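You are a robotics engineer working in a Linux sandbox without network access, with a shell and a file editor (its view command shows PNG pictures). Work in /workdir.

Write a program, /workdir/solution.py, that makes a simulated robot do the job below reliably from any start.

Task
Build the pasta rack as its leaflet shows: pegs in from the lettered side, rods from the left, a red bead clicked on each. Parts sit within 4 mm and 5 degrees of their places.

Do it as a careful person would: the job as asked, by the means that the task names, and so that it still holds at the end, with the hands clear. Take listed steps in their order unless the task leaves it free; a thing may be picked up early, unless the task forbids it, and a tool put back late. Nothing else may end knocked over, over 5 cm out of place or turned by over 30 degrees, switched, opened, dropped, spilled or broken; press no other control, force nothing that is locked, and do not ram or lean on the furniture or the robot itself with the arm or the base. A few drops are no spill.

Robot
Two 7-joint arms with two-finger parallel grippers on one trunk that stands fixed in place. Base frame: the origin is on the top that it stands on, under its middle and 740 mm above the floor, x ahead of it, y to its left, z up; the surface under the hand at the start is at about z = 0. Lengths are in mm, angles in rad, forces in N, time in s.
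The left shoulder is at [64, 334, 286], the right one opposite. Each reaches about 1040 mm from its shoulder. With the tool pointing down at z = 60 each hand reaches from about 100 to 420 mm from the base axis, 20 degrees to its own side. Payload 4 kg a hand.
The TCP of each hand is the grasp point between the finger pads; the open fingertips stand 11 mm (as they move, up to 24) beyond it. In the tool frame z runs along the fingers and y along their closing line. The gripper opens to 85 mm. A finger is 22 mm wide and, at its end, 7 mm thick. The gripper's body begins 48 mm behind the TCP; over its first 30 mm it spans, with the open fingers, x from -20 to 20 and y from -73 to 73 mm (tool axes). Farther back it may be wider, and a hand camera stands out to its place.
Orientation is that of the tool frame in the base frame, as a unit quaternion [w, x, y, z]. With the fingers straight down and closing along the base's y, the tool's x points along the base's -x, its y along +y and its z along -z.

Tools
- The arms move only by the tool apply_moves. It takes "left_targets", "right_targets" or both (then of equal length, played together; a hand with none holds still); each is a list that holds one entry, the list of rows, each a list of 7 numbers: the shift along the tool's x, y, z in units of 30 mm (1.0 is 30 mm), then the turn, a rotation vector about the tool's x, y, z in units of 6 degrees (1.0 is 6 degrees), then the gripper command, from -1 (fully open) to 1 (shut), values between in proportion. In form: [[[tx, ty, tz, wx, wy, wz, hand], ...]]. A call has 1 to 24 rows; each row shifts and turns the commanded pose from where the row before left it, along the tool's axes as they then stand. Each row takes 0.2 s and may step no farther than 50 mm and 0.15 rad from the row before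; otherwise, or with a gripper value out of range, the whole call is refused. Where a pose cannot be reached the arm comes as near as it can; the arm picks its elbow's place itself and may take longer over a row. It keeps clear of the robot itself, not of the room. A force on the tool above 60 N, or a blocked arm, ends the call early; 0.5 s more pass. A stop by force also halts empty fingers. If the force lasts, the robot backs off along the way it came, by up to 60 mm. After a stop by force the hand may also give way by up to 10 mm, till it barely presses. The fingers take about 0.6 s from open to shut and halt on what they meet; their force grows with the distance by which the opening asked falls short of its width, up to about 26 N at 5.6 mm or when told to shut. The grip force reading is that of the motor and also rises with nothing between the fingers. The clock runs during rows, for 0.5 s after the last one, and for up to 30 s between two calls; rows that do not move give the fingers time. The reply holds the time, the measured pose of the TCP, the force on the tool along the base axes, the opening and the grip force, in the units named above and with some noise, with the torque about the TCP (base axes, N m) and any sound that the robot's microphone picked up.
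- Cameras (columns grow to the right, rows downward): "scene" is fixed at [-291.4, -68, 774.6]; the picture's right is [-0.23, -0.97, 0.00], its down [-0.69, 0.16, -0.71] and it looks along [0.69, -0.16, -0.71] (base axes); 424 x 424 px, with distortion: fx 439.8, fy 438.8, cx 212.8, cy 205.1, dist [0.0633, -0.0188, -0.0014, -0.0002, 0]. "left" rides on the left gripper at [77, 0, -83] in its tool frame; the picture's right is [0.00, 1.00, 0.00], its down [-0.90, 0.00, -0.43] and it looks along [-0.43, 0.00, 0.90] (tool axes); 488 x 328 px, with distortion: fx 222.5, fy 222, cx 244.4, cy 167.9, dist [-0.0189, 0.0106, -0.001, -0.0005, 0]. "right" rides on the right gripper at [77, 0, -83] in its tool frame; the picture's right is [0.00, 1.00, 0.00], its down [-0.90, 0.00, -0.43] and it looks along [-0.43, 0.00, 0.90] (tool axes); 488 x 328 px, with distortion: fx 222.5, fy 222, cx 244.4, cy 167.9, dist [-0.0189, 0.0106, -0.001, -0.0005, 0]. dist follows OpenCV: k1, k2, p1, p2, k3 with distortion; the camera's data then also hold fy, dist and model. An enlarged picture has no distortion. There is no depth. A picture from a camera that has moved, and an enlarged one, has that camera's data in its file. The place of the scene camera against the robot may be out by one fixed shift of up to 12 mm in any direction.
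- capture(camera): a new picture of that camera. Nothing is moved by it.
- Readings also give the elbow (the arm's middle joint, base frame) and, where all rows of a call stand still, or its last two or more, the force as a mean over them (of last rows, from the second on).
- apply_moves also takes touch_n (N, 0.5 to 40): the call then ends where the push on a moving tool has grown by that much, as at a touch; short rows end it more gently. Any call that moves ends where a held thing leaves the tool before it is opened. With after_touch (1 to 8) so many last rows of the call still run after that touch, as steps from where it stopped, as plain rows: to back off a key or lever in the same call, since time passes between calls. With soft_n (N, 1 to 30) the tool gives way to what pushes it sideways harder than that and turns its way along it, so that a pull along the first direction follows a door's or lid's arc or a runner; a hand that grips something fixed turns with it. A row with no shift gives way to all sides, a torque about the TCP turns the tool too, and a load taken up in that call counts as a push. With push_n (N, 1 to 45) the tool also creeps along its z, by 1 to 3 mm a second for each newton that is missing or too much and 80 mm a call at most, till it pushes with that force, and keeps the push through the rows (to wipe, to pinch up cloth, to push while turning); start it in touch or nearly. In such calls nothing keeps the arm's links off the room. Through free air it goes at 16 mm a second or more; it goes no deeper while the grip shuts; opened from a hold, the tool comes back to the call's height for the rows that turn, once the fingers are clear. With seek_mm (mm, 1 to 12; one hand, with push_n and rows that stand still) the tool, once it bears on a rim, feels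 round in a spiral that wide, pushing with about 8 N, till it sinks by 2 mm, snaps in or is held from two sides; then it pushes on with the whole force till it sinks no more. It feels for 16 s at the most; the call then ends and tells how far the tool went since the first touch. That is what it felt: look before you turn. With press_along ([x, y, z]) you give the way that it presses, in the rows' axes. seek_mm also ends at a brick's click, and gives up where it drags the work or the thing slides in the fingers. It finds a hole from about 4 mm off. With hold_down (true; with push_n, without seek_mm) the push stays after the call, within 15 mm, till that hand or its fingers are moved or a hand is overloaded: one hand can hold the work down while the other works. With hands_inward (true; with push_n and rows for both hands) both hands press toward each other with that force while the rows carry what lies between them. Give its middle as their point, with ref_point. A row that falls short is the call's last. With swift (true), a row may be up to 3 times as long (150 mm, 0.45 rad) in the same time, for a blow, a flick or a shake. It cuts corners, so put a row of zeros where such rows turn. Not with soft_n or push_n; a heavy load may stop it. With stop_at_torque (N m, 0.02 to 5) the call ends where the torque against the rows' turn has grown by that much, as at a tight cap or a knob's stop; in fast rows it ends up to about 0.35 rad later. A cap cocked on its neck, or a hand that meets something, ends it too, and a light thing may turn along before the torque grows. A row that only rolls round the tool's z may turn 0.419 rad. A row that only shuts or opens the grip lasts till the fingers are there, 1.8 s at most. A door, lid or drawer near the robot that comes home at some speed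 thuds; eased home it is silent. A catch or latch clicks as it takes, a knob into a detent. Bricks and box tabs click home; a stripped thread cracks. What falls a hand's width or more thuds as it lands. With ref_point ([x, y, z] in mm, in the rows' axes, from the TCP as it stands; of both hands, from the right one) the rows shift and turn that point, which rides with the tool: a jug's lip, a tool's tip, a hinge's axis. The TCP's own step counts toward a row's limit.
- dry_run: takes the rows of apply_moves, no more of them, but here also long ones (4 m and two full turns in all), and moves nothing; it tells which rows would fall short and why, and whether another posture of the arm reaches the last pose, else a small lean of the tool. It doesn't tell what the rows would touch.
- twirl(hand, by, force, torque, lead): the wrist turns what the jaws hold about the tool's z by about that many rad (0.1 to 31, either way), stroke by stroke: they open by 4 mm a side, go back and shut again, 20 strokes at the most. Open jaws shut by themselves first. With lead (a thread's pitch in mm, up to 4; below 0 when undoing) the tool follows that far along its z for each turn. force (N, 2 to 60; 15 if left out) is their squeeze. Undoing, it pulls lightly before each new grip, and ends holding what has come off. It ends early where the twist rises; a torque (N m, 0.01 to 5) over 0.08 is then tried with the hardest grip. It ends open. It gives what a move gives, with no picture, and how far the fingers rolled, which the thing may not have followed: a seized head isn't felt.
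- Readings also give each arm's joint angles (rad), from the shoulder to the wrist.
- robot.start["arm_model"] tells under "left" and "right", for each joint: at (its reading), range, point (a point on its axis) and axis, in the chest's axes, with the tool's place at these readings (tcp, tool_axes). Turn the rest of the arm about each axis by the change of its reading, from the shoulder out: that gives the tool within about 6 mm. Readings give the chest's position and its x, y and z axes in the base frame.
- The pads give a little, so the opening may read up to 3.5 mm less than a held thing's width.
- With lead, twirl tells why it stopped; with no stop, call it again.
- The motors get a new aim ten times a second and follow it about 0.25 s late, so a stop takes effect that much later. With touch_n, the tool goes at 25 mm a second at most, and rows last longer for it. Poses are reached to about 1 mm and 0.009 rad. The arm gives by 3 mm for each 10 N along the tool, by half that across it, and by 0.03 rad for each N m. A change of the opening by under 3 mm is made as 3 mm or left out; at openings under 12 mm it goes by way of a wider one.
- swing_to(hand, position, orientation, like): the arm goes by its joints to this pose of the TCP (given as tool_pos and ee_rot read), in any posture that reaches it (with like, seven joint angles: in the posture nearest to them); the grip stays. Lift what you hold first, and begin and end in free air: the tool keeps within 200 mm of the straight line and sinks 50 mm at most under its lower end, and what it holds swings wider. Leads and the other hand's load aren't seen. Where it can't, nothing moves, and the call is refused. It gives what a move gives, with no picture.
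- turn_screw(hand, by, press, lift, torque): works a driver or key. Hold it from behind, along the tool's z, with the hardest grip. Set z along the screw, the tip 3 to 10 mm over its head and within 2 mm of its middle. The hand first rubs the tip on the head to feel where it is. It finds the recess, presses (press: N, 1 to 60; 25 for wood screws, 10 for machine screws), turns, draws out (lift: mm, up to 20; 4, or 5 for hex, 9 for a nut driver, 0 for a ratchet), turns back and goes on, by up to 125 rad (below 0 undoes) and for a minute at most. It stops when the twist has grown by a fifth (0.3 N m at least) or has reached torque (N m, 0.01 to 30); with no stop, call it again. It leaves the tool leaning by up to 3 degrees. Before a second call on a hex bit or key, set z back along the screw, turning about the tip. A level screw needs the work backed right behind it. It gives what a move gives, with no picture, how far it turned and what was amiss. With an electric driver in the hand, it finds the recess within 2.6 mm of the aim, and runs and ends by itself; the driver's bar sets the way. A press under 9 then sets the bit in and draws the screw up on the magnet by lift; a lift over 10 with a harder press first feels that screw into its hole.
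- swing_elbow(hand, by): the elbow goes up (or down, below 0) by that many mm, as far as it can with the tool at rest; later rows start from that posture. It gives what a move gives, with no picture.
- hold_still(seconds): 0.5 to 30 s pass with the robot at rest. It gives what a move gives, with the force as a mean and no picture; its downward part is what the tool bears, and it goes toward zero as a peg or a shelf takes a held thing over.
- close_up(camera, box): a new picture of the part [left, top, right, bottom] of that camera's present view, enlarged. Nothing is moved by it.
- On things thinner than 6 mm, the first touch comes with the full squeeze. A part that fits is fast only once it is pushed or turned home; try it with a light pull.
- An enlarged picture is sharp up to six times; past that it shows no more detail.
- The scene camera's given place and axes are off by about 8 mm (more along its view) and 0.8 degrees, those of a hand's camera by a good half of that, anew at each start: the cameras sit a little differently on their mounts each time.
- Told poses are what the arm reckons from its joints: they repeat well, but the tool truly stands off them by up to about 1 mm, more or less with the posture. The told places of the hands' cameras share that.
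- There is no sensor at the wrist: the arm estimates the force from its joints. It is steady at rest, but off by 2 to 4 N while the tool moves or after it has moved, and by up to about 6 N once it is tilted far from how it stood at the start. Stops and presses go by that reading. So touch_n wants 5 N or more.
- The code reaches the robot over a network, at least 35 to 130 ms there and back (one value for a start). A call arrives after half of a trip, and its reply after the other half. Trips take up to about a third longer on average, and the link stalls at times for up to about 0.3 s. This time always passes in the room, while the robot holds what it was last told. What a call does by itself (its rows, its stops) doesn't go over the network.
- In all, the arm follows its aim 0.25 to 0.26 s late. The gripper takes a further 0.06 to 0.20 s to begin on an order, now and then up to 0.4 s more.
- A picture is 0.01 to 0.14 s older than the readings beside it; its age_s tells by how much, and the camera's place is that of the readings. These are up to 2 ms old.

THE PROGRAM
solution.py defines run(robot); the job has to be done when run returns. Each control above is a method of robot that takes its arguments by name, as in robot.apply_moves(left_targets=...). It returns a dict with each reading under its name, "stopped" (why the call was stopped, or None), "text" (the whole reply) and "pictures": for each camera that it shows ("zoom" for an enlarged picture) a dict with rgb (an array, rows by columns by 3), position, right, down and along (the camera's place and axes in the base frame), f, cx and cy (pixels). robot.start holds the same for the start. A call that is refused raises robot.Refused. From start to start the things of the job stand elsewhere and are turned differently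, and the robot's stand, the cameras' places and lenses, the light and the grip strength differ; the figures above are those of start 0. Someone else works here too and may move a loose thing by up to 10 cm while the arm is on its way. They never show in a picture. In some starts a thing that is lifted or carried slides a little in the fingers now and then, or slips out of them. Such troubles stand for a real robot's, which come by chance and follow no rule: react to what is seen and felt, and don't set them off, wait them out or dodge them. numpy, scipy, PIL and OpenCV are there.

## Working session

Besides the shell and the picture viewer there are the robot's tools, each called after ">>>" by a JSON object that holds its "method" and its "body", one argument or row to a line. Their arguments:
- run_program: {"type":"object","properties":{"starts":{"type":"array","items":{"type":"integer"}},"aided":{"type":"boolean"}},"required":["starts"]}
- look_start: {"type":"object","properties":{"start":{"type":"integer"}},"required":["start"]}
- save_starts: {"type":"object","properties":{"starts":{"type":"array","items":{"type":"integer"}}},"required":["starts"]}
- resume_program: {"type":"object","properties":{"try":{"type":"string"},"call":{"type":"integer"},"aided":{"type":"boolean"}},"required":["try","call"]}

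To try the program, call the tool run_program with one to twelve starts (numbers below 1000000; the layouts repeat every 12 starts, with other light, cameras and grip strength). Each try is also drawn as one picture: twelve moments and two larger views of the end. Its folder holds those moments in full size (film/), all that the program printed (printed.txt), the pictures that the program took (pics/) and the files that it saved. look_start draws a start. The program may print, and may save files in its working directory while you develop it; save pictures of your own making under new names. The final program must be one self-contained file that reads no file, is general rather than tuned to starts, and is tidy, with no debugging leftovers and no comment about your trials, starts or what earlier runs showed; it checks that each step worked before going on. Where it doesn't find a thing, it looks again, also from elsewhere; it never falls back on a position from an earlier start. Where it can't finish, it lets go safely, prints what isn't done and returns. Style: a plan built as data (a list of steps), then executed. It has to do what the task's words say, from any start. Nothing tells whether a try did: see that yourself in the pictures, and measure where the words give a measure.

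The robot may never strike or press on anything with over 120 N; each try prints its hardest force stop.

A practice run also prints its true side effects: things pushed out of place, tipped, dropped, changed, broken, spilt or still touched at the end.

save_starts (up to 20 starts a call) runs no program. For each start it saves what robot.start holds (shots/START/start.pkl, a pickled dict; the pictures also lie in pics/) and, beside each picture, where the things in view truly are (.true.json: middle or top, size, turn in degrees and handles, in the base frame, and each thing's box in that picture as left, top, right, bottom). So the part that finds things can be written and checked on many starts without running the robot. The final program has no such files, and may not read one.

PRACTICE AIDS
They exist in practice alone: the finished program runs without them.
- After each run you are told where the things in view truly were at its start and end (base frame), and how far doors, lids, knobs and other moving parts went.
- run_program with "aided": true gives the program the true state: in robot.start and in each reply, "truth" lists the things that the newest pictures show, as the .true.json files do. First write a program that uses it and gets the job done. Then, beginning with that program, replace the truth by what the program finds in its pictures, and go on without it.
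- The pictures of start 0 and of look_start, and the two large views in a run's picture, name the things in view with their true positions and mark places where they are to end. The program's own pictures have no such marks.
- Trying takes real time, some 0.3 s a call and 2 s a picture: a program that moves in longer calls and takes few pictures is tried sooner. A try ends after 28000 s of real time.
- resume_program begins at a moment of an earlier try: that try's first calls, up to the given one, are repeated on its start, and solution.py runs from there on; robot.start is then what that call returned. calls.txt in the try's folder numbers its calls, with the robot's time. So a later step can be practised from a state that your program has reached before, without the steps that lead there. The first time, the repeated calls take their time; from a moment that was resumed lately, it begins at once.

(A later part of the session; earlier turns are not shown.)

```bash
cd /workdir; cat src/a_geometry.py src/b_shapes.py src/b_shapes2.py src/c_fit.py
```

```text
"""Builds the pasta rack: posts, pegs, cross bars, rods and beads, in the leaflet's order.

Lengths are in mm and poses are 4 x 4 matrices. In the foot's frame x runs from left to right
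as seen from the lettered side, y away from that side and z up.
"""
import functools
import itertools
from collections import Counter, namedtuple

import cv2
import numpy as np
from scipy.spatial.transform import Rotation

HANDS = ("left", "right")
X, Y, Z = np.eye(3)
NO_BALLS = np.zeros((0, 4))


class Trouble(Exception):
    """A step went wrong in a way that another attempt may mend."""


# ------------------------------------------------------------------ geometry

def unit(v):
    v = np.asarray(v, float)
    return v / np.linalg.norm(v, axis=-1, keepdims=True)


def pose(position=(0, 0, 0), axes=None):
    T = np.eye(4)
    T[:3, 3] = position
    if axes is not None:
        T[:3, :3] = axes
    return T


def shift(x=0.0, y=0.0, z=0.0):
    return pose((x, y, z))


def turn(axis, degrees):
    return pose(axes=cv2.Rodrigues(np.asarray(axis, float) * np.radians(degrees))[0])


def twist(d):
    """The pose for three shifts and a rotation vector in degrees."""
    return pose(d[:3], cv2.Rodrigues(np.radians(d[3:]))[0])


def untwist(T):
    return np.r_[T[:3, 3], np.degrees(Rotation.from_matrix(T[:3, :3]).as_rotvec())]


def inv(T):
    return pose(-T[:3, :3].T @ T[:3, 3], T[:3, :3].T)


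def carry(T, points):
    return np.asarray(points, float) @ T[:3, :3].T + T[:3, 3]


def moved(T, by):
    """T shifted along the base's axes."""
    return pose(by) @ T


def facing(position, z, x):
    """A pose with its z along z and its x as near to x as can be."""
    z = unit(z)
    x = unit(x - z * np.dot(x, z))
    return pose(position, np.column_stack([x, np.cross(z, x), z]))


def between(A, B, share):
    d = untwist(inv(A) @ B)
    return A @ twist(d * share)


def apart(A, B):
    """Distance in mm and angle in degrees from one pose to another."""
    d = untwist(inv(A) @ B)
    return np.linalg.norm(d[:3]), np.linalg.norm(d[3:])


def heading(v):
    return np.degrees(np.arctan2(v[1], v[0]))


def on_table(x, y, yaw, z=0.0):
    return shift(x, y, z) @ turn(Z, yaw)


def other(hand):
    return HANDS[1 - HANDS.index(hand)]


# ------------------------------------------------------------------ the parts' shapes

class Shape:
    """A wire model of blocks, holes and turned parts, with boxes that stand for its bulk.

    Each of its marks is a point on an edge: place, tangent, the normals of the two faces that
    meet there, the edge's rounding, whether it shows only in outline, and the edge's number.
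    """

    def __init__(self, spacing=3.0):
        self.spacing, self.boxes, self.solid, self.rounds = spacing, [], [], []
        self.marks, self.flanks = np.zeros((0, 15)), np.zeros((0, 5))

    def mark(self, points, tangents, side_a, side_b, rounding=0.0, smooth=False):
        number = self.marks[-1, 14] + 1 if len(self.marks) else 0
        columns = [np.broadcast_to(c, points.shape) for c in (points, tangents, side_a, side_b, (rounding, smooth, number))]
        self.marks = np.vstack([self.marks, np.hstack(columns)])
        return self

    def edge(self, a, b, side_a, side_b, rounding=0.0):
        count = max(4, int(np.linalg.norm(b - a) / self.spacing))
        shares = (np.arange(count)[:, None] + 0.8) / (count + 0.6)
        return self.mark(a + (b - a) * shares, unit(b - a), side_a, side_b, rounding)

    def bulk(self, centre, size):
        self.boxes.append((np.array(centre, float), np.array(size, float) / 2))
        return self

    def block(self, centre, size, rounding=0.0, skip=lambda middle: False):
        centre, half = self.bulk(centre, size).boxes[-1]
        self.solid.append((centre, half - rounding - 0.1))
        for k, a, b in itertools.product(range(3), (-1, 1), (-1, 1)):
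            along, side_a, side_b = np.eye(3)[k], a * np.eye(3)[(k + 1) % 3], b * np.eye(3)[(k + 2) % 3]
            middle = centre + (half - rounding) * (side_a + side_b)
            if not skip(middle):
                self.edge(middle - half * along, middle + half * along, side_a, side_b, rounding)
        return self

    def window(self, centre, half_a, half_b, normal):
        """The rim of a rectangular opening in a face."""
        for (a, b), side in itertools.product(((half_a, half_b), (half_b, half_a)), (-1, 1)):
            self.edge(centre + side * a - b, centre + side * a + b, normal, normal)
        return self

    def hole(self, centre, normal, radius):
        outward = circle(radius) @ facing(centre, normal, np.roll(np.abs(normal), 1))[:3, :3].T
        return self.mark(centre + radius * outward, np.cross(normal, outward), normal, normal)

    def turned(self, profile):
        """A part turned about z; profile holds (radius, z, sharp) from its lower to its upper end."""
        points = np.array([(0, profile[0][1])] + [p[:2] for p in profile] + [(0, profile[-1][1])], float)
        normals = unit(np.diff(points, axis=0)[:, ::-1] * (1, -1))
        for k, (radius, z, sharp) in enumerate(profile):
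            outward = circle(radius)
            faces = [n[0] * outward + n[1] * Z for n in normals[k:k + 2]]
            if normals[k, 0] * normals[k + 1, 1] > normals[k, 1] * normals[k + 1, 0]:
                self.mark(radius * outward + z * Z, np.cross(Z, outward), *faces, smooth=not sharp)
        for k, (a, b, normal) in enumerate(zip(points, points[1:], normals)):
            if normal[0] > 0.1:
                count = int(np.linalg.norm(b - a) / self.spacing) + 2
                line = a + (b - a) * (np.arange(count)[:, None] + 0.5) / count
                self.flanks = np.vstack([self.flanks, np.column_stack([line, np.tile((*normal, -1 - k), (count, 1))])])
        return self

    def round_bulk(self, radius, low, high):
        self.rounds.append((radius, low, high))
        return self.bulk((0, 0, (low + high) / 2), (2 * radius, 2 * radius, high - low))

    def outline(self, eye):
        """Points, tangents and edge numbers of all that shows from the eye."""
        marks = self.marks
        to_eye = unit(eye - marks[:, :3])
        a, b = marks[:, 6:9], marks[:, 9:12]
        facing_a, facing_b = (to_eye * a).sum(1), (to_eye * b).sum(1)
        rim = facing_a * facing_b < 0
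        outward = unit(np.where(rim[:, None], a * np.abs(facing_b)[:, None] + b * np.abs(facing_a)[:, None], a + b))
        shows = rim | ((np.minimum(facing_a, facing_b) > 0.15) & (marks[:, 13] == 0))
        parts = [np.column_stack([marks[:, :3] + marks[:, 12:13] * outward, marks[:, 3:6], marks[:, 14]])[shows]]
        radius, z, across, along, number = self.flanks.T
        cosine = (radius - along * (eye[2] - z) / across) / max(np.hypot(eye[0], eye[1]), 1e-6)
        for side in (-1, 1):
            angle = np.arctan2(eye[1], eye[0]) + side * np.arccos(np.clip(cosine, -1, 1))
            c, s = np.cos(angle), np.sin(angle)
            parts.append(np.column_stack([radius * c, radius * s, z, -along * c, -along * s, across,
                                          number + side / 4])[np.abs(cosine) < 1])
        marks = np.vstack(parts)
        points, keep = marks[:, :3], np.ones(len(marks), bool)
        for centre, half in self.solid:
            keep &= ~behind_box(eye, points, centre, half)
        for radius, low, high in self.rounds:
            for z in np.linspace(low + 3, high - 0.3, 6):
                share = (z - eye[2]) / (points[:, 2] - eye[2] + 1e-9)
                crossing = eye[:2] + share[:, None] * (points[:, :2] - eye[:2])
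                keep &= ~((share > 0) & (share < 0.97) & (np.linalg.norm(crossing, axis=1) < radius - 0.5))
        return points[keep], marks[keep, 3:6], marks[keep, 6]


def circle(radius):
    angle = np.linspace(0, 2 * np.pi, max(20, int(4 * radius)), endpoint=False)
    return np.column_stack([np.cos(angle), np.sin(angle), 0 * angle])


def corners(shape):
    signs = np.array(list(itertools.product((-1, 1), repeat=3)))
    return np.vstack([centre + half * signs for centre, half in shape.boxes])


def tip_reach(opening):
    """How far the fingertips stand beyond the TCP."""
    return 24 - 57 + np.sqrt(57 ** 2 - (opening / 2 - 5.5) ** 2)


@functools.lru_cache
def finger_boxes(opening):
    """Placed boxes, in the tool's frame, for the pads, links and palm as the hand's camera sees them."""
    tip, pad = tip_reach(opening), opening / 2
    links = [((pad + 4, tip), (pad + 4, tip - 38), 22, 8), ((pad + 10, tip - 9), (pad + 10, tip - 50), 15, 8),
             ((pad + 8, tip - 47), (pad + 31, tip - 51), 15, 13), ((13, -78), (pad + 8, tip - 42), 36, 13),
             ((pad + 23, tip - 46), (53.5 + 0.11 * opening, -64 - 0.22 * opening), 26, 13)]
    boxes = [(shift(z=78), np.array([22, 30, 22]))]
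    for (*ends, width, thickness), side in itertools.product(links, (1, -1)):
        a, b = (np.array([0, side * y, z]) for y, z in ends)
        boxes.append((inv(facing((a + b) / 2, b - a, X)), np.array([width, thickness, np.linalg.norm(b - a)]) / 2))
    return boxes


PLATE, SOCKET_X, SOCKET_FLOOR, SOCKET_TOP, SOCKET_SIDE, PEG_Z = 18.0, 115.0, 20.0, 54.0, 27.0, 39.0
POST_LENGTH, POST_HOLE = 230.0, 20.0
BAR_HEIGHT, BAR_SIDE, BAR_HOLE_Z, BAR_SINK = 43.0, 14.0, 31.0, 18.0
BAR_HOLES = (-88.0, -44.0, 0.0, 44.0, 88.0)
PEG_HEAD, PEG_SHANK, ROD_HEAD, ROD_SHAFT, BEAD_LENGTH, BEAD_SINK = 24.0, 54.0, 18.0, 271.0, 21.0, 12.0


def foot_shape(rounding=1.5, socket_rounding=0.5):
    shape = Shape().block((0, 0, PLATE / 2), (300, 130, PLATE), rounding)
    for x in (-SOCKET_X, SOCKET_X):
        shape.block((x, 0, (PLATE + SOCKET_TOP) / 2), (42, 2 * SOCKET_SIDE, SOCKET_TOP - PLATE), socket_rounding,
                    skip=lambda middle: middle[2] < PLATE + 2)
        shape.window(np.array([x, 0, SOCKET_TOP - 0.2]), 9.35 * X, 15.3 * Y, Z)
        for side in (-1, 1):
            shape.hole(np.array([x, side * SOCKET_SIDE, PEG_Z]), side * Y, 3.6)
    return shape


def post_shape(rounding=1.0):
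    shape = Shape().block((0, 0, POST_LENGTH / 2), (18, 30, POST_LENGTH), rounding)
    for side in (-1, 1):
        shape.hole(np.array([0, side * 15, POST_HOLE]), side * Y, 4.2)
    return shape


def bar_shape():
    shape = Shape().block((0, 0, BAR_HEIGHT / 2), (2 * BAR_SIDE, 210, BAR_HEIGHT))
    for y, side in itertools.product(BAR_HOLES, (-1, 1)):
        shape.hole(np.array([side * BAR_SIDE, y, BAR_HOLE_Z]), side * X, 5.45)
    return shape


def pin_shape(head_radius, head, dome, radius, length, tip_radius, chamfer, spacing):
    """A peg or rod along z, with its origin where the head meets the shaft."""
    profile = [(head_radius - dome, -head, 0), (head_radius - 0.3 * dome, 0.3 * dome - head, 0), (head_radius, dome - head, 0),
               (head_radius, 0, 1), (radius, 0, 0), (radius, length - chamfer, 0), (tip_radius, length, 0)]
    return Shape(spacing).turned(profile).round_bulk(head_radius, -head, 0).round_bulk(radius, 0, length)


def bead_shape():
    """A bead along z, with its origin in the mouth of its hole."""
    profile = [(11, 0, 1), (11, BEAD_LENGTH - 3, 0), (10.1, BEAD_LENGTH - 0.9, 0), (8, BEAD_LENGTH, 0)]
    return Shape(1.5).turned(profile).round_bulk(11, 0, BEAD_LENGTH)


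def rest_shape():
    """The stand on which the rods come, two rails and a spine; the rods lie along x."""
    shape = Shape(6).block((-80, 0, 7), (14, 220, 14)).block((80, 0, 7), (14, 220, 14))
    return shape.bulk((0, 0, 4), (160, 20, 8))


def leaflet_shape(width=420, depth=193, height=265, lean=150):
    """A folded card whose printed face looks toward -y and leans back."""
    shape, end = Shape(12), width / 2 * X
    hems, ridge = np.outer((-depth / 2, depth / 2), Y), np.array([0, lean - depth / 2, height])
    for low in np.arange(8) / 8:
        front, back = (hems + low * (ridge - hems))[:, 1]
        shape.bulk((0, (front + back) / 2, (low + 1 / 16) * height), (width, back - front, height / 8))
    for hem, side in zip(hems, (1, -1)):
        normal = side * unit(np.cross(X, ridge - hem))
        for a, b in ((hem - end, hem + end), (hem - end, ridge - end), (hem + end, ridge + end), (ridge - end, ridge + end)):
            shape.edge(a, b, normal, normal)
    return shape


SHAPES = {"foot": foot_shape(), "post": post_shape(), "bar": bar_shape(), "bead": bead_shape(),
          "rest": rest_shape(), "leaflet": leaflet_shape(),
          "peg": pin_shape(8, PEG_HEAD, 2, 3, PEG_SHANK, 1.9, 3, 1.5),
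          "rod": pin_shape(10, ROD_HEAD, 4, 5, ROD_SHAFT, 3, 2.5, 4)}


class Thing:
    """Something on the table: its kind, its shape, where it was last seen and whether it surely lies that way round."""

    def __init__(self, kind, T, shape=None):
        self.kind, self.T, self.shape, self.sure = kind, T, shape or SHAPES[kind], True

    @property
    def middle(self):
        points = corners(self.shape)
        return carry(self.T, (points.min(0) + points.max(0)) / 2)

    @property
    def bottom(self):
        """The height of its lowest point."""
        rims = [radius * circle(10) + z * Z for radius, *ends in self.shape.rounds for z in ends]
        return carry(self.T, np.vstack(rims) if rims else corners(self.shape))[:, 2].min()


# ------------------------------------------------------------------ pictures and edge fitting

class Loose:
    """A pose that a fit may adjust, each of its six freedoms by about its leeway.

    The freedoms are along and about the axes of the pivot, a pose given like T itself.
    """

    def __init__(self, T, leeway, pivot=None, start=(0, 0, 0, 0, 0, 0)):
        self.pivot = T if pivot is None else pivot
        self.rest, self.leeway, self.d = inv(self.pivot) @ T, np.array(leeway, float), np.array(start, float)
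        self.doubt = self.leeway.copy()

    @property
    def T(self):
        return self.pivot @ twist(self.d) @ self.rest

    @property
    def strain(self):
        return ((self.d / np.maximum(self.leeway, 1e-6)) ** 2).sum()


class View:
    """One picture, with where its camera stood and what the robot hid in it."""

    def __init__(self, picture, mount, hand=None, lens=None, opening=0.0, balls=NO_BALLS):
        self.rgb = np.asarray(picture["rgb"])
        self.height, self.width = self.rgb.shape[:2]
        axes = np.column_stack([picture["right"], picture["down"], picture["along"]])
        self.told = pose(picture["position"], Rotation.from_matrix(axes).as_matrix())
        self.f = np.array([picture["f"], picture.get("fy", picture["f"])], float)
        self.centre = np.array([picture["cx"], picture["cy"]], float) - 0.5
        self.dist = picture.get("dist")
        self.mount, self.hand, self.lens, self.opening, self.balls = mount, hand, lens, opening, balls
        self.slack = Loose(np.eye(4), (0.4, 0.4, 0.4, 0.1, 0.1, 0.1))
        self.subject, self.blurred = None, {}

    @property
    def camera(self):
        return self.told @ self.mount.T @ self.slack.T

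    @property
    def tool(self):
        """The pose of the tool that bears this camera."""
        return self.told @ inv(self.lens)

    def of(self, T):
        return inv(self.camera) @ T

    def of_held(self, T):
        return inv(self.lens @ self.mount.T) @ T

    def hides(self, seen, margin=1.5):
        """Which points, given in the camera's frame, lie behind a part of the robot."""
        hidden = behind_balls(self.camera[:3, 3], carry(self.camera, seen), self.balls)
        if self.hand:
            camera = self.lens @ self.mount.T
            hidden |= behind_boxes(camera[:3, 3], carry(camera, seen), finger_boxes(self.opening), margin)
        return hidden

    def pixels(self, q):
        """Pixels of points given in the camera's frame; far outside for what is out of sight."""
        depth = np.maximum(q[..., 2:], 1e-3)
        xy = q[..., :2] / depth
        r2 = (xy ** 2).sum(-1, keepdims=True)
        if self.dist is not None:
            k1, k2, p1, p2 = self.dist[:4]
            x, y = xy[..., :1], xy[..., 1:]
            xy = xy * (1 + k1 * r2 + k2 * r2 ** 2) + np.concatenate(
                [2 * p1 * x * y + p2 * (r2 + 2 * x * x), 2 * p2 * x * y + p1 * (r2 + 2 * y * y)], -1)
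        return np.where(r2 < 2.5, xy * self.f + self.centre, -1e4)

    def project(self, points):
        return self.pixels(carry(inv(self.camera), points))

    def inside(self, uv, border=2):
        return ((uv >= border) & (uv <= np.array([self.width, self.height]) - 1 - border)).all(-1)


def sample(image, uv):
    uv = np.asarray(uv, np.float32)
    flat = uv.reshape(-1, 2)
    rows = -(-len(flat) // 1000)
    padded = np.zeros((max(rows, 1) * 1000, 2), np.float32)
    padded[:len(flat)] = flat
    out = cv2.remap(image, padded.reshape(-1, 1000, 2), None, cv2.INTER_LINEAR, borderMode=cv2.BORDER_REPLICATE)
    return out.reshape((-1,) + image.shape[2:])[:len(flat)].reshape(uv.shape[:-1] + image.shape[2:])


def behind_box(eye, points, centre, half):
    """Whether the sight line from the eye to each point passes through an upright box."""
    ray = points - eye
    ray = np.where(np.abs(ray) < 1e-9, 1e-9, ray)
    a, b = (centre - half - eye) / ray, (centre + half - eye) / ray
    enter, leave = np.minimum(a, b).max(-1), np.maximum(a, b).min(-1)
    return (enter < leave) & (enter < 1) & (leave > 0)


def behind_boxes(eye, points, boxes, margin=0.0):
    """Whether the sight line from the eye to each point passes through one of the placed boxes."""
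    hidden = np.zeros(len(points), bool)
    for frame, half, *_ in boxes:
        hidden |= behind_box(carry(frame, eye), carry(frame, points), 0, half + margin)
    return hidden


def behind_balls(eye, points, balls):
    """Whether the sight line from the eye to each point passes through one of the balls."""
    centres, length = balls[:, :3] - eye, np.linalg.norm(points - eye, axis=1, keepdims=True)
    along = (points - eye) / length @ centres.T
    return (((centres ** 2).sum(1) - along ** 2 < balls[:, 3] ** 2) & (along > 0) & (along < length)).any(1)


class Sight:
    """A shape in a view; place() gives its pose in that camera's frame."""

    def __init__(self, view, shape, place, screens=()):
        self.view, self.shape, self.place, self.screens = view, shape, place, screens

    def outline(self):
        """The points of the shape's edges that should show, with their tangents and edge numbers."""
        T = self.place()
        points, tangents, edge = self.shape.outline(inv(T)[:3, 3])
        seen = carry(T, points)
        keep = self.view.inside(self.view.pixels(seen), 4) & ~self.view.hides(seen)
        for shape, place, margin in self.screens:
            back = inv(place())
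            for centre, half in shape.boxes:
                keep &= ~behind_box(back[:3, 3], carry(back, seen), centre, half + margin)
        return points[keep], tangents[keep], edge[keep]

    def profiles(self, reach):
        """Edge strength across each outline point, out to reach mm on both sides.

        A cylinder's sides are referred to its axis, as its apparent width says little about its distance.
        """
        rim, tangents, edge = self.outline()
        points = np.where(((edge < 0) & (tangents[:, 2] > 0.999))[:, None], rim * Z, rim)
        T, view = self.place(), self.view
        uv, anchor = view.pixels(carry(T, rim)), view.pixels(carry(T, points))
        along = view.pixels(carry(T, points + tangents * 0.1)) - anchor
        along /= np.linalg.norm(along, axis=1, keepdims=True) + 1e-9
        normal = along[:, ::-1] * (1, -1)
        scale = view.f[0] / np.median(carry(T, points)[:, 2]) if len(points) else 1.0
        span = max(reach * scale, 2.5)
        step = max(0.5, round(span / 7.5) / 4)
        offsets = np.arange(-np.ceil(span / step), np.ceil(span / step) + 1) * step
        if step not in view.blurred:
            view.blurred[step] = cv2.GaussianBlur(view.rgb.astype(np.float32), (0, 0), max(0.8, step))
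        image = view.blurred[step]
        line = uv[:, None] + offsets[:, None] * normal[:, None]
        gap = max(0.75, step) * normal[:, None]
        sides = [sum(sample(image, line + side * gap + k * along[:, None]) for k in (-2, 0, 2)) / 3
                 for side in (-1, 1)]
        change = (sides[1] - sides[0]) / (np.maximum(sides[0], sides[1]).mean(-1, keepdims=True) + 25)
        grey = change.mean(-1)
        strength = np.sqrt(grey ** 2 + 4 * ((change - grey[..., None]) ** 2).mean(-1))
        steep = np.linalg.norm(sides[1] - sides[0], axis=-1)
        strength[~view.inside(line)] = 0
        return points, edge, anchor, normal, offsets, strength, steep, scale

    def match(self, reach):
        """Pairs each outline point with the likeliest edge in the picture."""
        points, edge, uv, normal, offsets, strength, steep, self.scale = self.profiles(reach)
        peak = np.zeros_like(strength)
        peak[:, 1:-1] = (steep[:, 1:-1] >= steep[:, :-2]) & (steep[:, 1:-1] > steep[:, 2:])
        worth = np.sqrt(np.minimum(strength, 0.25))
        shared = np.zeros_like(worth)
        for number in np.unique(edge):
            rows = edge == number
            shared[rows] = cv2.blur(worth[rows], (3, 9))
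        score = peak * (strength > 0.02) * worth * shared * np.exp(-0.8 * (offsets / offsets[-1]) ** 2)
        best = np.clip(score.argmax(1), 1, len(offsets) - 2)
        rows = np.arange(len(points))
        found = score[rows, best] > 0
        a, b, c = (steep[rows, best + k] for k in (-1, 0, 1))
        fine = np.clip(0.5 * (a - c) / np.minimum(a - 2 * b + c, -1e-6), -0.5, 0.5)
        offset = offsets[best] + fine * (offsets[1] - offsets[0])
        self.points, self.normal, self.target = points, normal, uv + offset[:, None] * normal
        self.trust = np.minimum(strength[rows, best] / 0.1, 1.0) * found

    def errors(self):
        return ((self.view.pixels(carry(self.place(), self.points)) - self.target) * self.normal).sum(1)


class Fit(namedtuple("Fit", "support weakest count")):
    @property
    def good(self):
        return self.support > 0.55 and self.weakest > 0.17 and self.count >= 12


def adjust(sights, looses, reach):
    """Adjusts the loose poses till the outlines' points lie on the edges that they were paired with, within about reach.

    Tells what share of the edges was met: in all, and among those that bear on the worst freedom.
    """
    free = [(loose, k) for loose in looses for k in range(6) if loose.leeway[k] > 0]
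    leeway, now = np.array([(loose.leeway[k], loose.d[k]) for loose, k in free]).T
    scale = np.concatenate([np.full(len(s.points), s.scale) for s in sights])
    trust = np.concatenate([s.trust for s in sights])
    noise = 1.5 + 0.6 * scale
    errors = np.concatenate([s.errors() for s in sights])
    slopes = np.zeros((len(errors), len(free)))
    for column, (loose, k) in enumerate(free):
        loose.d[k] += 0.01
        slopes[:, column] = (np.concatenate([s.errors() for s in sights]) - errors) / 0.01
        loose.d[k] -= 0.01
    slopes[np.abs(slopes) > 1e3] = 0
    step = np.zeros(len(free))
    for share, pull in ((1.0, 0.1), (0.6, 0.1), (0.4, 0.1), (0.3, 0.1), (0.25, 0.1), (0.25, 1.0)):
        width = np.maximum(share * reach * scale, 0.6 + 0.1 * scale)
        weight = trust / noise ** 2 / (1 + ((errors + slopes @ step) / width) ** 2) ** 2
        hessian = slopes.T @ (slopes * weight[:, None]) + np.diag(pull / leeway ** 2)
        step = -np.linalg.solve(hessian, slopes.T @ (weight * errors) + pull * now / leeway ** 2)
    for (loose, k), change, doubt in zip(free, step, np.sqrt(np.diag(np.linalg.inv(hessian)))):
        loose.d[k] += change
        loose.doubt[k] = doubt
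    met = np.minimum(2 * trust, 1) / (1 + ((errors + slopes @ step) / (0.8 + 0.6 * scale)) ** 4)
    slopes, blind = slopes / noise[:, None], np.eye(len(free)) / 1.5 ** 2
    shares = np.linalg.eigvals(np.linalg.solve(slopes.T @ slopes + blind, slopes.T @ (slopes * met[:, None]) + blind))
    return Fit(met.sum() / max(len(met), 1), shares.real.min(), len(met))


def fit(sights, looses, reaches=(6, 4, 2.5, 1.5, 1, 0.7)):
    """Pairs outlines with edges and adjusts the loose poses, in turn and ever more narrowly."""
    for reach in reaches:
        for sight in sights:
            sight.match(reach)
        result = adjust(sights, looses, reach)
    return result


def best_fit(sights, guesses, enough=0.9):
    """Fits from one guess after another, till one is good enough, and gives the best.

    A guess is a handicap and a loose pose; sights(loose) gives the sights that depend on it.
    """
    best = -np.inf, None, None
    for handicap, loose in guesses:
        result = fit(sights(loose), [loose])
        score = (result.support + result.weakest) / 2 - handicap - 0.01 * loose.strain
        if score > best[0]:
            best = score, loose, result
        if score > enough:
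            break
    return best[1:]
```

```bash
cd /workdir; cat src/d_arms.py
```

```text
# ------------------------------------------------------------------ the arms' kinematics and bulk

WRIST = 309.5
LIMIT_MARGIN = 0.12
TRUNK = np.array([(0, 0, 25, 55), (-75, 0, 80, 40), (-35, 0, 75, 35), (0, 0, 65, 45), (35, 0, 78, 30), (62, 0, 78, 30)]
                 + [(20 - 0.22 * z, 0, z, 24 + 0.02 * z) for z in range(110, 1300, 40)], float)
BEHIND_TRUNK = np.array([(-130 - 0.22 * z, 0, z, 150) for z in range(0, 1300, 160)], float)
BERTH, SHOULDER_EASE = 55.0, 5.0


def hand_balls(opening):
    """Balls (x, y, z, radius) in the tool's frame that fill the hand."""
    tip, pad = tip_reach(opening), opening / 2
    outer = np.array([0, 53.5 + 0.11 * opening, -64 - 0.22 * opening])
    knuckle, root = np.array([0, pad + 26, tip - 53]), np.array([0, 13, -78])
    finger = [(x, pad + 3.5, tip - 3.5, 3.8) for x in (-7.5, 0, 7.5)]
    finger += [(x, pad + 6.5, tip - z, 7.2) for x in (-4.5, 4.5) for z in (12, 22, 32)]
    finger += [(*(knuckle + (outer - knuckle) * s), 10.5) for s in (0, 0.25, 0.5, 0.75, 1)]
    finger += [(*(np.array([x, pad + 7.5, tip - 43]) * (1 - s) + s * (root + x * X)), 8)
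               for x in (-9, 9) for s in (0, 0.25, 0.5)]
    finger += [(0, pad + 16, tip - 49, 10), (0, 22, -72, 23), (64, 33, -151, 24), (-40, 12, -100, 23)]
    finger = np.array(finger, float)
    body = [(0, 0, -68, 23), (0, 0, -122, 48), (83, 0, -96, 25), (55, 0, -112, 15), (64, 0, -151, 22)]
    body += [(0, 0, z, 48) for z in (-165, -200, -235, -270)]
    return np.vstack([finger, finger * (1, -1, 1, 1), body])


def spin(axis, angles):
    K = np.cross(np.eye(3), axis)
    return np.eye(3) + np.sin(angles)[:, None, None] * K + (1 - np.cos(angles))[:, None, None] * (K @ K)


class Arm:
    """One arm's kinematics, for many postures at once."""

    def __init__(self, model, chest):
        self.at = np.array(model["at"])
        self.low, self.high = np.array(model["range"]).T
        self.axis = unit(np.array(model["axis"]) @ chest[:3, :3].T)
        self.point = carry(chest, model["point"])
        axes = Rotation.from_matrix(np.array(model["tool_axes"]).T).as_matrix()
        self.home = chest @ pose(model["tcp"], axes)
        self.shoulder = np.r_[self.point[0, :2], self.point[1, 2]]
        self.upper, self.fore = (np.linalg.norm(self.point[k + 2] - self.point[k]) for k in (1, 3))
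        turns, _ = self.links(np.zeros((1, 7)))
        upright = np.array([turns[k][0] @ self.axis[k] for k in range(7)])
        self.sense = np.sign([upright[k, 1 if k % 2 else 2] for k in range(7)])
        self.upright = self.tool(np.zeros((1, 7)))[0, :3, :3]
        self.column = np.array([(*self.shoulder[:2], z, 52) for z in range(20, 240, 35)] + [(*self.shoulder, 70)])

    def links(self, q):
        R, t, turns, shifts = np.eye(3)[None], np.zeros((1, 3)), [], []
        for k in range(7):
            step = spin(self.axis[k], q[:, k] - self.at[k])
            t = t + (R @ (self.point[k] - step @ self.point[k])[..., None])[..., 0]
            R = R @ step
            turns.append(R)
            shifts.append(t)
        return turns, shifts

    def tool(self, q, links=None):
        turns, shifts = links or self.links(q)
        T = np.tile(np.eye(4), (len(q), 1, 1))
        T[:, :3, :3], T[:, :3, 3] = turns[6], shifts[6]
        return T @ self.home

    def solve(self, T, q, rounds=6):
        """The postures nearest to q that put the tool at T, and which of them truly do."""
        for k in range(rounds + 1):
            turns, shifts = links = self.links(q)
            now = self.tool(q, links)
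            error = np.hstack([(T[:3, 3] - now[:, :3, 3]) / 300,
                               0.5 * np.cross(now[:, :3, :3], T[:3, :3], axis=-2).sum(-1)])
            if k == rounds or np.abs(error).max() < 3e-4:
                break
            axes = np.stack([R @ a for R, a in zip(turns, self.axis)], 1)
            points = np.stack([R @ p + t for R, t, p in zip(turns, shifts, self.point)], 1)
            J = np.concatenate([np.cross(axes, now[:, None, :3, 3] - points) / 300, axes], 2)
            pull = np.linalg.solve(J.transpose(0, 2, 1) @ J + 1e-3 * np.eye(6), error[..., None])
            q = q + np.clip((J @ pull)[..., 0], -0.3, 0.3)
        return q, (np.abs(error).max(1) < 3e-3) & (self.room(q) > 0)

    def room(self, q):
        """How far the postures stay from the joints' limits, beyond a margin."""
        return np.minimum(q - self.low, self.high - q).min(-1) - LIMIT_MARGIN

    def stretch(self, T):
        """How awkward the wrist's distance from the shoulder is: 0 at best, 1 at the limits."""
        span = np.linalg.norm(T[..., :3, 3] - WRIST * T[..., :3, 2] - self.shoulder, axis=-1)
        least = np.sqrt(self.upper ** 2 + self.fore ** 2 + 2 * self.upper * self.fore * np.cos(self.high[3] - LIMIT_MARGIN))
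        most = self.upper + self.fore - 12
        return ((2 * span - least - most) / (most - least)) ** 4

    def postures(self, T, swivels=(0, -20, 20, -40, 40, -65, 65)):
        """Postures for a tool pose, with the elbow swung by these angles from its highest place."""
        reach = T[:3, 3] - WRIST * T[:3, 2] - self.shoulder
        span = np.linalg.norm(reach)
        if not abs(self.upper - self.fore) + 20 < span < self.upper + self.fore - 12:
            return np.zeros((0, 7))
        axes = facing(X, reach, Z + 1e-3 * X)[:3, :3]
        ahead = (self.upper ** 2 - self.fore ** 2 + span ** 2) / (2 * span)
        swivel, shoulder, wrist = np.array(list(itertools.product(np.radians(swivels), (1, -1), (1, -1)))).T
        elbow = ahead * axes[:, 2] + np.sqrt(self.upper ** 2 - ahead ** 2) * (
            np.cos(swivel)[:, None] * axes[:, 0] + np.sin(swivel)[:, None] * axes[:, 1])
        R, angles = np.eye(3)[None], []
        for way, sign in ((elbow, shoulder), (reach - elbow, 1), (T[:3, :3] @ self.upright.T[:, 2], wrist)):
            local = (R.transpose(0, 2, 1) @ unit(way)[..., None])[..., 0]
            angles += [np.arctan2(sign * local[:, 1], sign * local[:, 0]), sign * np.arccos(np.clip(local[:, 2], -1, 1))]
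            R = R @ spin(Z, angles[-2]) @ spin(Y, angles[-1])
        rest = R.transpose(0, 2, 1) @ T[:3, :3] @ self.upright.T
        q = np.column_stack(angles + [np.arctan2(rest[:, 1, 0], rest[:, 0, 0])]) * self.sense
        q, good = self.solve(T, q[self.room(q) > -0.1]) if (self.room(q) > -0.1).any() else (q, np.zeros(len(q), bool))
        return q[good]

    def balls(self, q, tool_balls):
        """Centres and radii of the balls that fill the arm's links and what its tool bears."""
        turns, shifts = links = self.links(q)
        shoulder, elbow, wrist = (turns[k] @ self.point[k] + shifts[k] for k in (1, 3, 5))
        limbs = [shoulder + (elbow - shoulder) * s for s in np.linspace(0.15, 1, 7)]
        limbs += [elbow + (wrist - elbow) * s for s in np.linspace(0.2, 1, 6)]
        T = self.tool(q, links)
        borne = tool_balls[:, :3] @ T[:, :3, :3].transpose(0, 2, 1) + T[:, None, :3, 3]
        radii = np.r_[62, 56, 54, 54, 56, 62, 72, 60, 52, 48, 48, 50, 58, tool_balls[:, 3]]
        return np.concatenate([np.stack(limbs, 1), borne], 1), radii


LIMB_BALLS = 13


def box_gaps(box, centres, radii):
    """How far each ball stays from a placed box."""
    beyond = np.abs(carry(box[0], centres)) - box[1]
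    return np.linalg.norm(np.maximum(beyond, 0), axis=-1) + np.minimum(beyond.max(-1), 0) - radii


def ball_gaps(centres, radii, balls):
    """How far each ball stays from the nearest of some others."""
    square = (centres ** 2).sum(-1)[..., None] - 2 * centres @ balls[:, :3].T + (balls[:, :3] ** 2).sum(-1)
    return (np.sqrt(np.maximum(square, 0)) - balls[:, 3]).min(-1, initial=np.inf) - radii


class Space:
    """The room that one arm has among boxes, walls and other balls.

    Its tool bears the hand's balls and the load's; the load may touch the boxes called mates.
    """

    def __init__(self, arm, hand, load, boxes, mates, walls, others):
        self.arm, self.tool_balls, self.walls, self.others = arm, np.vstack([hand, load]), walls, others
        self.bare = LIMB_BALLS + len(hand)
        self.boxes = [(box, np.inf) for box in boxes] + [(box, self.bare) for box in mates]
        self.top = max((box[2][1][2] for box, _ in self.boxes), default=0)

    def surroundings(self, centres, radii, first=0):
        """For each set of balls, its least distance from the table, the walls and the boxes."""
        padded = radii + np.where(radii > 40, 10, 0)
        gaps = centres[..., 2] - radii + np.where(np.arange(len(radii)) + first < self.bare, 0.5, 6)
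        for normal, offset in self.walls:
            gaps = np.minimum(gaps, offset - centres @ normal - padded)
        rows, columns = np.nonzero(centres[..., 2] - padded < self.top + 30)
        near, size, least = centres[rows, columns], padded[columns], gaps[rows, columns]
        if len(near):
            reach = size[:, None] + 30
            lowest, highest = near - reach, near + reach
            bottom, top = lowest.min(0), highest.max(0)
            for box, limit in self.boxes:
                low, high = box[2]
                if (top > low).all() and (bottom < high).all():
                    close = np.nonzero(((highest > low) & (lowest < high)).all(1) & (columns + first < limit))[0]
                    least[close] = np.minimum(least[close], box_gaps(box, near[close], size[close]))
            gaps[rows, columns] = least
        return gaps.min(1)

    def tool_clearance(self, poses):
        """The clearance of the hand and its load alone, at each of the tool's poses."""
        poses = np.array(poses)
        centres = self.tool_balls[:, :3] @ poses[:, :3, :3].transpose(0, 2, 1) + poses[:, None, :3, 3]
        return self.surroundings(centres, self.tool_balls[:, 3], LIMB_BALLS)

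    def gaps(self, q):
        """For each posture, its distance from the things and from its own arm, and that from the rest of the robot."""
        centres, radii = self.arm.balls(q, self.tool_balls)
        own = np.linalg.norm(centres[:, LIMB_BALLS:, None] - centres[:, None, :8], axis=-1) - radii[:8]
        near = np.min([self.surroundings(centres, radii), (own.min(2) - radii[LIMB_BALLS:]).min(1),
                       ball_gaps(centres[:, 8:], radii[8:], self.arm.column).min(1) - 8], 0)
        others = ball_gaps(centres, radii, self.others) - 14
        others[:, :2] *= SHOULDER_EASE
        return np.column_stack([near, others.min(1)])

    def clearance(self, q):
        return np.minimum(self.gaps(q).min(1), 30)

    def hop(self, start, goal, longest):
        """The next posture on the way to goal: a swing may not dip far, and must be short near the rest of the robot."""
        for count in range(int(np.abs(goal - start).max() / longest) + 1, 50):
            q = np.linspace(start, start + (goal - start) / count, 9)
            tool, limbs = self.arm.tool(q)[:, 2, 3], self.arm.balls(q, NO_BALLS)[0][:, 6:, 2].min(1)
            ends = min(tool[0], tool[-1])
            roomy = np.abs(q[-1] - start).max() < 0.12 or self.gaps(q)[:, 1].min() > BERTH - 10
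            if roomy and tool.min() > ends - 25 and limbs.min() > min(ends + 5, limbs[0] - 30):
                break
        return goal if count == 1 else q[-1]

    def follow(self, poses, starts=None):
        """Postures along straight moves through the poses: (postures, step, joint), and a cost for each."""
        path = [poses[0]]
        for a, b in zip(poses, poses[1:]):
            far, angle = apart(a, b)
            count = int(max(far / 25, angle / 8)) + 1
            path += [glide(a, b, (k + 1) / count) for k in range(count)]
        q = self.arm.postures(poses[0]) if starts is None else starts
        trail, least = q[:, None][:, :0], np.full(len(q), np.inf)
        for T in path:
            if not len(q):
                break
            new, good = self.arm.solve(T, q)
            least = np.minimum(least, self.clearance(new))
            good &= (least > 0) & (np.abs(new - q).max(1) < 0.5)
            trail, q, least = np.concatenate([trail, new[:, None]], 1)[good], new[good], least[good]
        if not len(q):
            return trail, least
        strain = np.maximum(0.35 - self.arm.room(trail).min(1), 0) * 4
        strain += np.maximum(0.3 - np.abs(trail[..., 5]).min(1), 0) * 4 + np.maximum(0.6 - trail[..., 3].min(1), 0) * 4
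        return trail, strain + np.maximum(12 - least, 0) * 0.15 + np.abs(trail[:, -1] - trail[:, 0]).max(1) * 0.5

    def route(self, start, goal, random, margins=(22, BERTH), known=None):
        """Postures from start to goal with clear straight swings between them, or None."""
        ends = np.array([start, goal])
        spare = np.minimum(self.gaps(ends) - 1.5, margins)

        def clear(a, b):
            q = np.linspace(a, b, int(np.abs(b - a).max() / 0.035) + 2)
            away = np.abs(q[:, None] - ends).max(2, keepdims=True)
            needed = np.minimum((spare + 60 * np.maximum(away - 0.05, 0)).min(1), margins)
            return all((self.gaps(q[k::4]) >= needed[k::4]).all() for k in (2, 0, 1, 3) if len(q) > k)

        for way in ([start, goal], known):
            if way and all(clear(a, b) for a, b in zip(way, way[1:])):
                return way
        trees = [[[start]], [[goal]]]
        low, high = self.arm.low + LIMIT_MARGIN, self.arm.high - LIMIT_MARGIN
        for attempt in range(700):
            mine, theirs = trees[attempt % 2], trees[1 - attempt % 2]
            aim = np.clip(start + (goal - start) * random.random() + random.normal(0, 0.25 + attempt / 400, 7), low, high)
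            trail = min(mine, key=lambda t: np.linalg.norm(t[-1] - aim))
            new = trail[-1] + (aim - trail[-1]) * min(1, 0.6 / np.linalg.norm(aim - trail[-1]))
            if clear(trail[-1], new):
                mine.append(trail + [new])
                link = min(theirs, key=lambda t: np.linalg.norm(t[-1] - new))
                if clear(new, link[-1]):
                    way = (trail + [new] + link[::-1])[::1 if attempt % 2 == 0 else -1]
                    return shorten(way, clear, random)
        return None


def glide(A, B, share):
    """The pose part of the way along a straight, evenly turning move."""
    return pose(A[:3, 3] + (B[:3, 3] - A[:3, 3]) * share, between(A, B, share)[:3, :3])


def shorten(way, clear, random):
    for _ in range(12):
        k = 0
        while k < len(way) - 2:
            if clear(way[k], way[k + 2]):
                del way[k + 1]
            else:
                k += 1
        if len(way) > 2:
            k = random.integers(1, len(way) - 1)
            new = way[k] + (way[k - 1] + way[k + 1] - 2 * way[k]) * 0.2
            if clear(way[k - 1], new) and clear(new, way[k + 1]):
                way[k] = new
    return way


def placed_boxes(shape, T, margin=0.0):
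    """A shape's boxes as the clearance test wants them."""
    boxes = []
    for centre, half in shape.boxes:
        frame, extent = T @ pose(centre), np.abs(T[:3, :3]) @ (half + margin)
        boxes.append((inv(frame), half + margin, (frame[:3, 3] - extent, frame[:3, 3] + extent)))
    return boxes


def boxes_of(things):
    return [box for thing in things for box in placed_boxes(thing.shape, thing.T)]


def filling_balls(load):
    """Balls that fill a load: a thing and its pose in the tool's frame."""
    balls = [np.zeros((0, 4))]
    for centre, half in load[0].shape.boxes if load else ():
        radius = min(half.min(), 15)
        spacing = max(radius, 8) * (1 if np.median(half) < 40 else 2.5)
        axes = [np.linspace(radius - h, h - radius, int(np.ceil((h - radius) / spacing)) + 1) for h in half]
        points = carry(load[1], centre + np.array(list(itertools.product(*axes))))
        balls.append(np.column_stack([points, np.full(len(points), radius)]))
    return np.vstack(balls)
```

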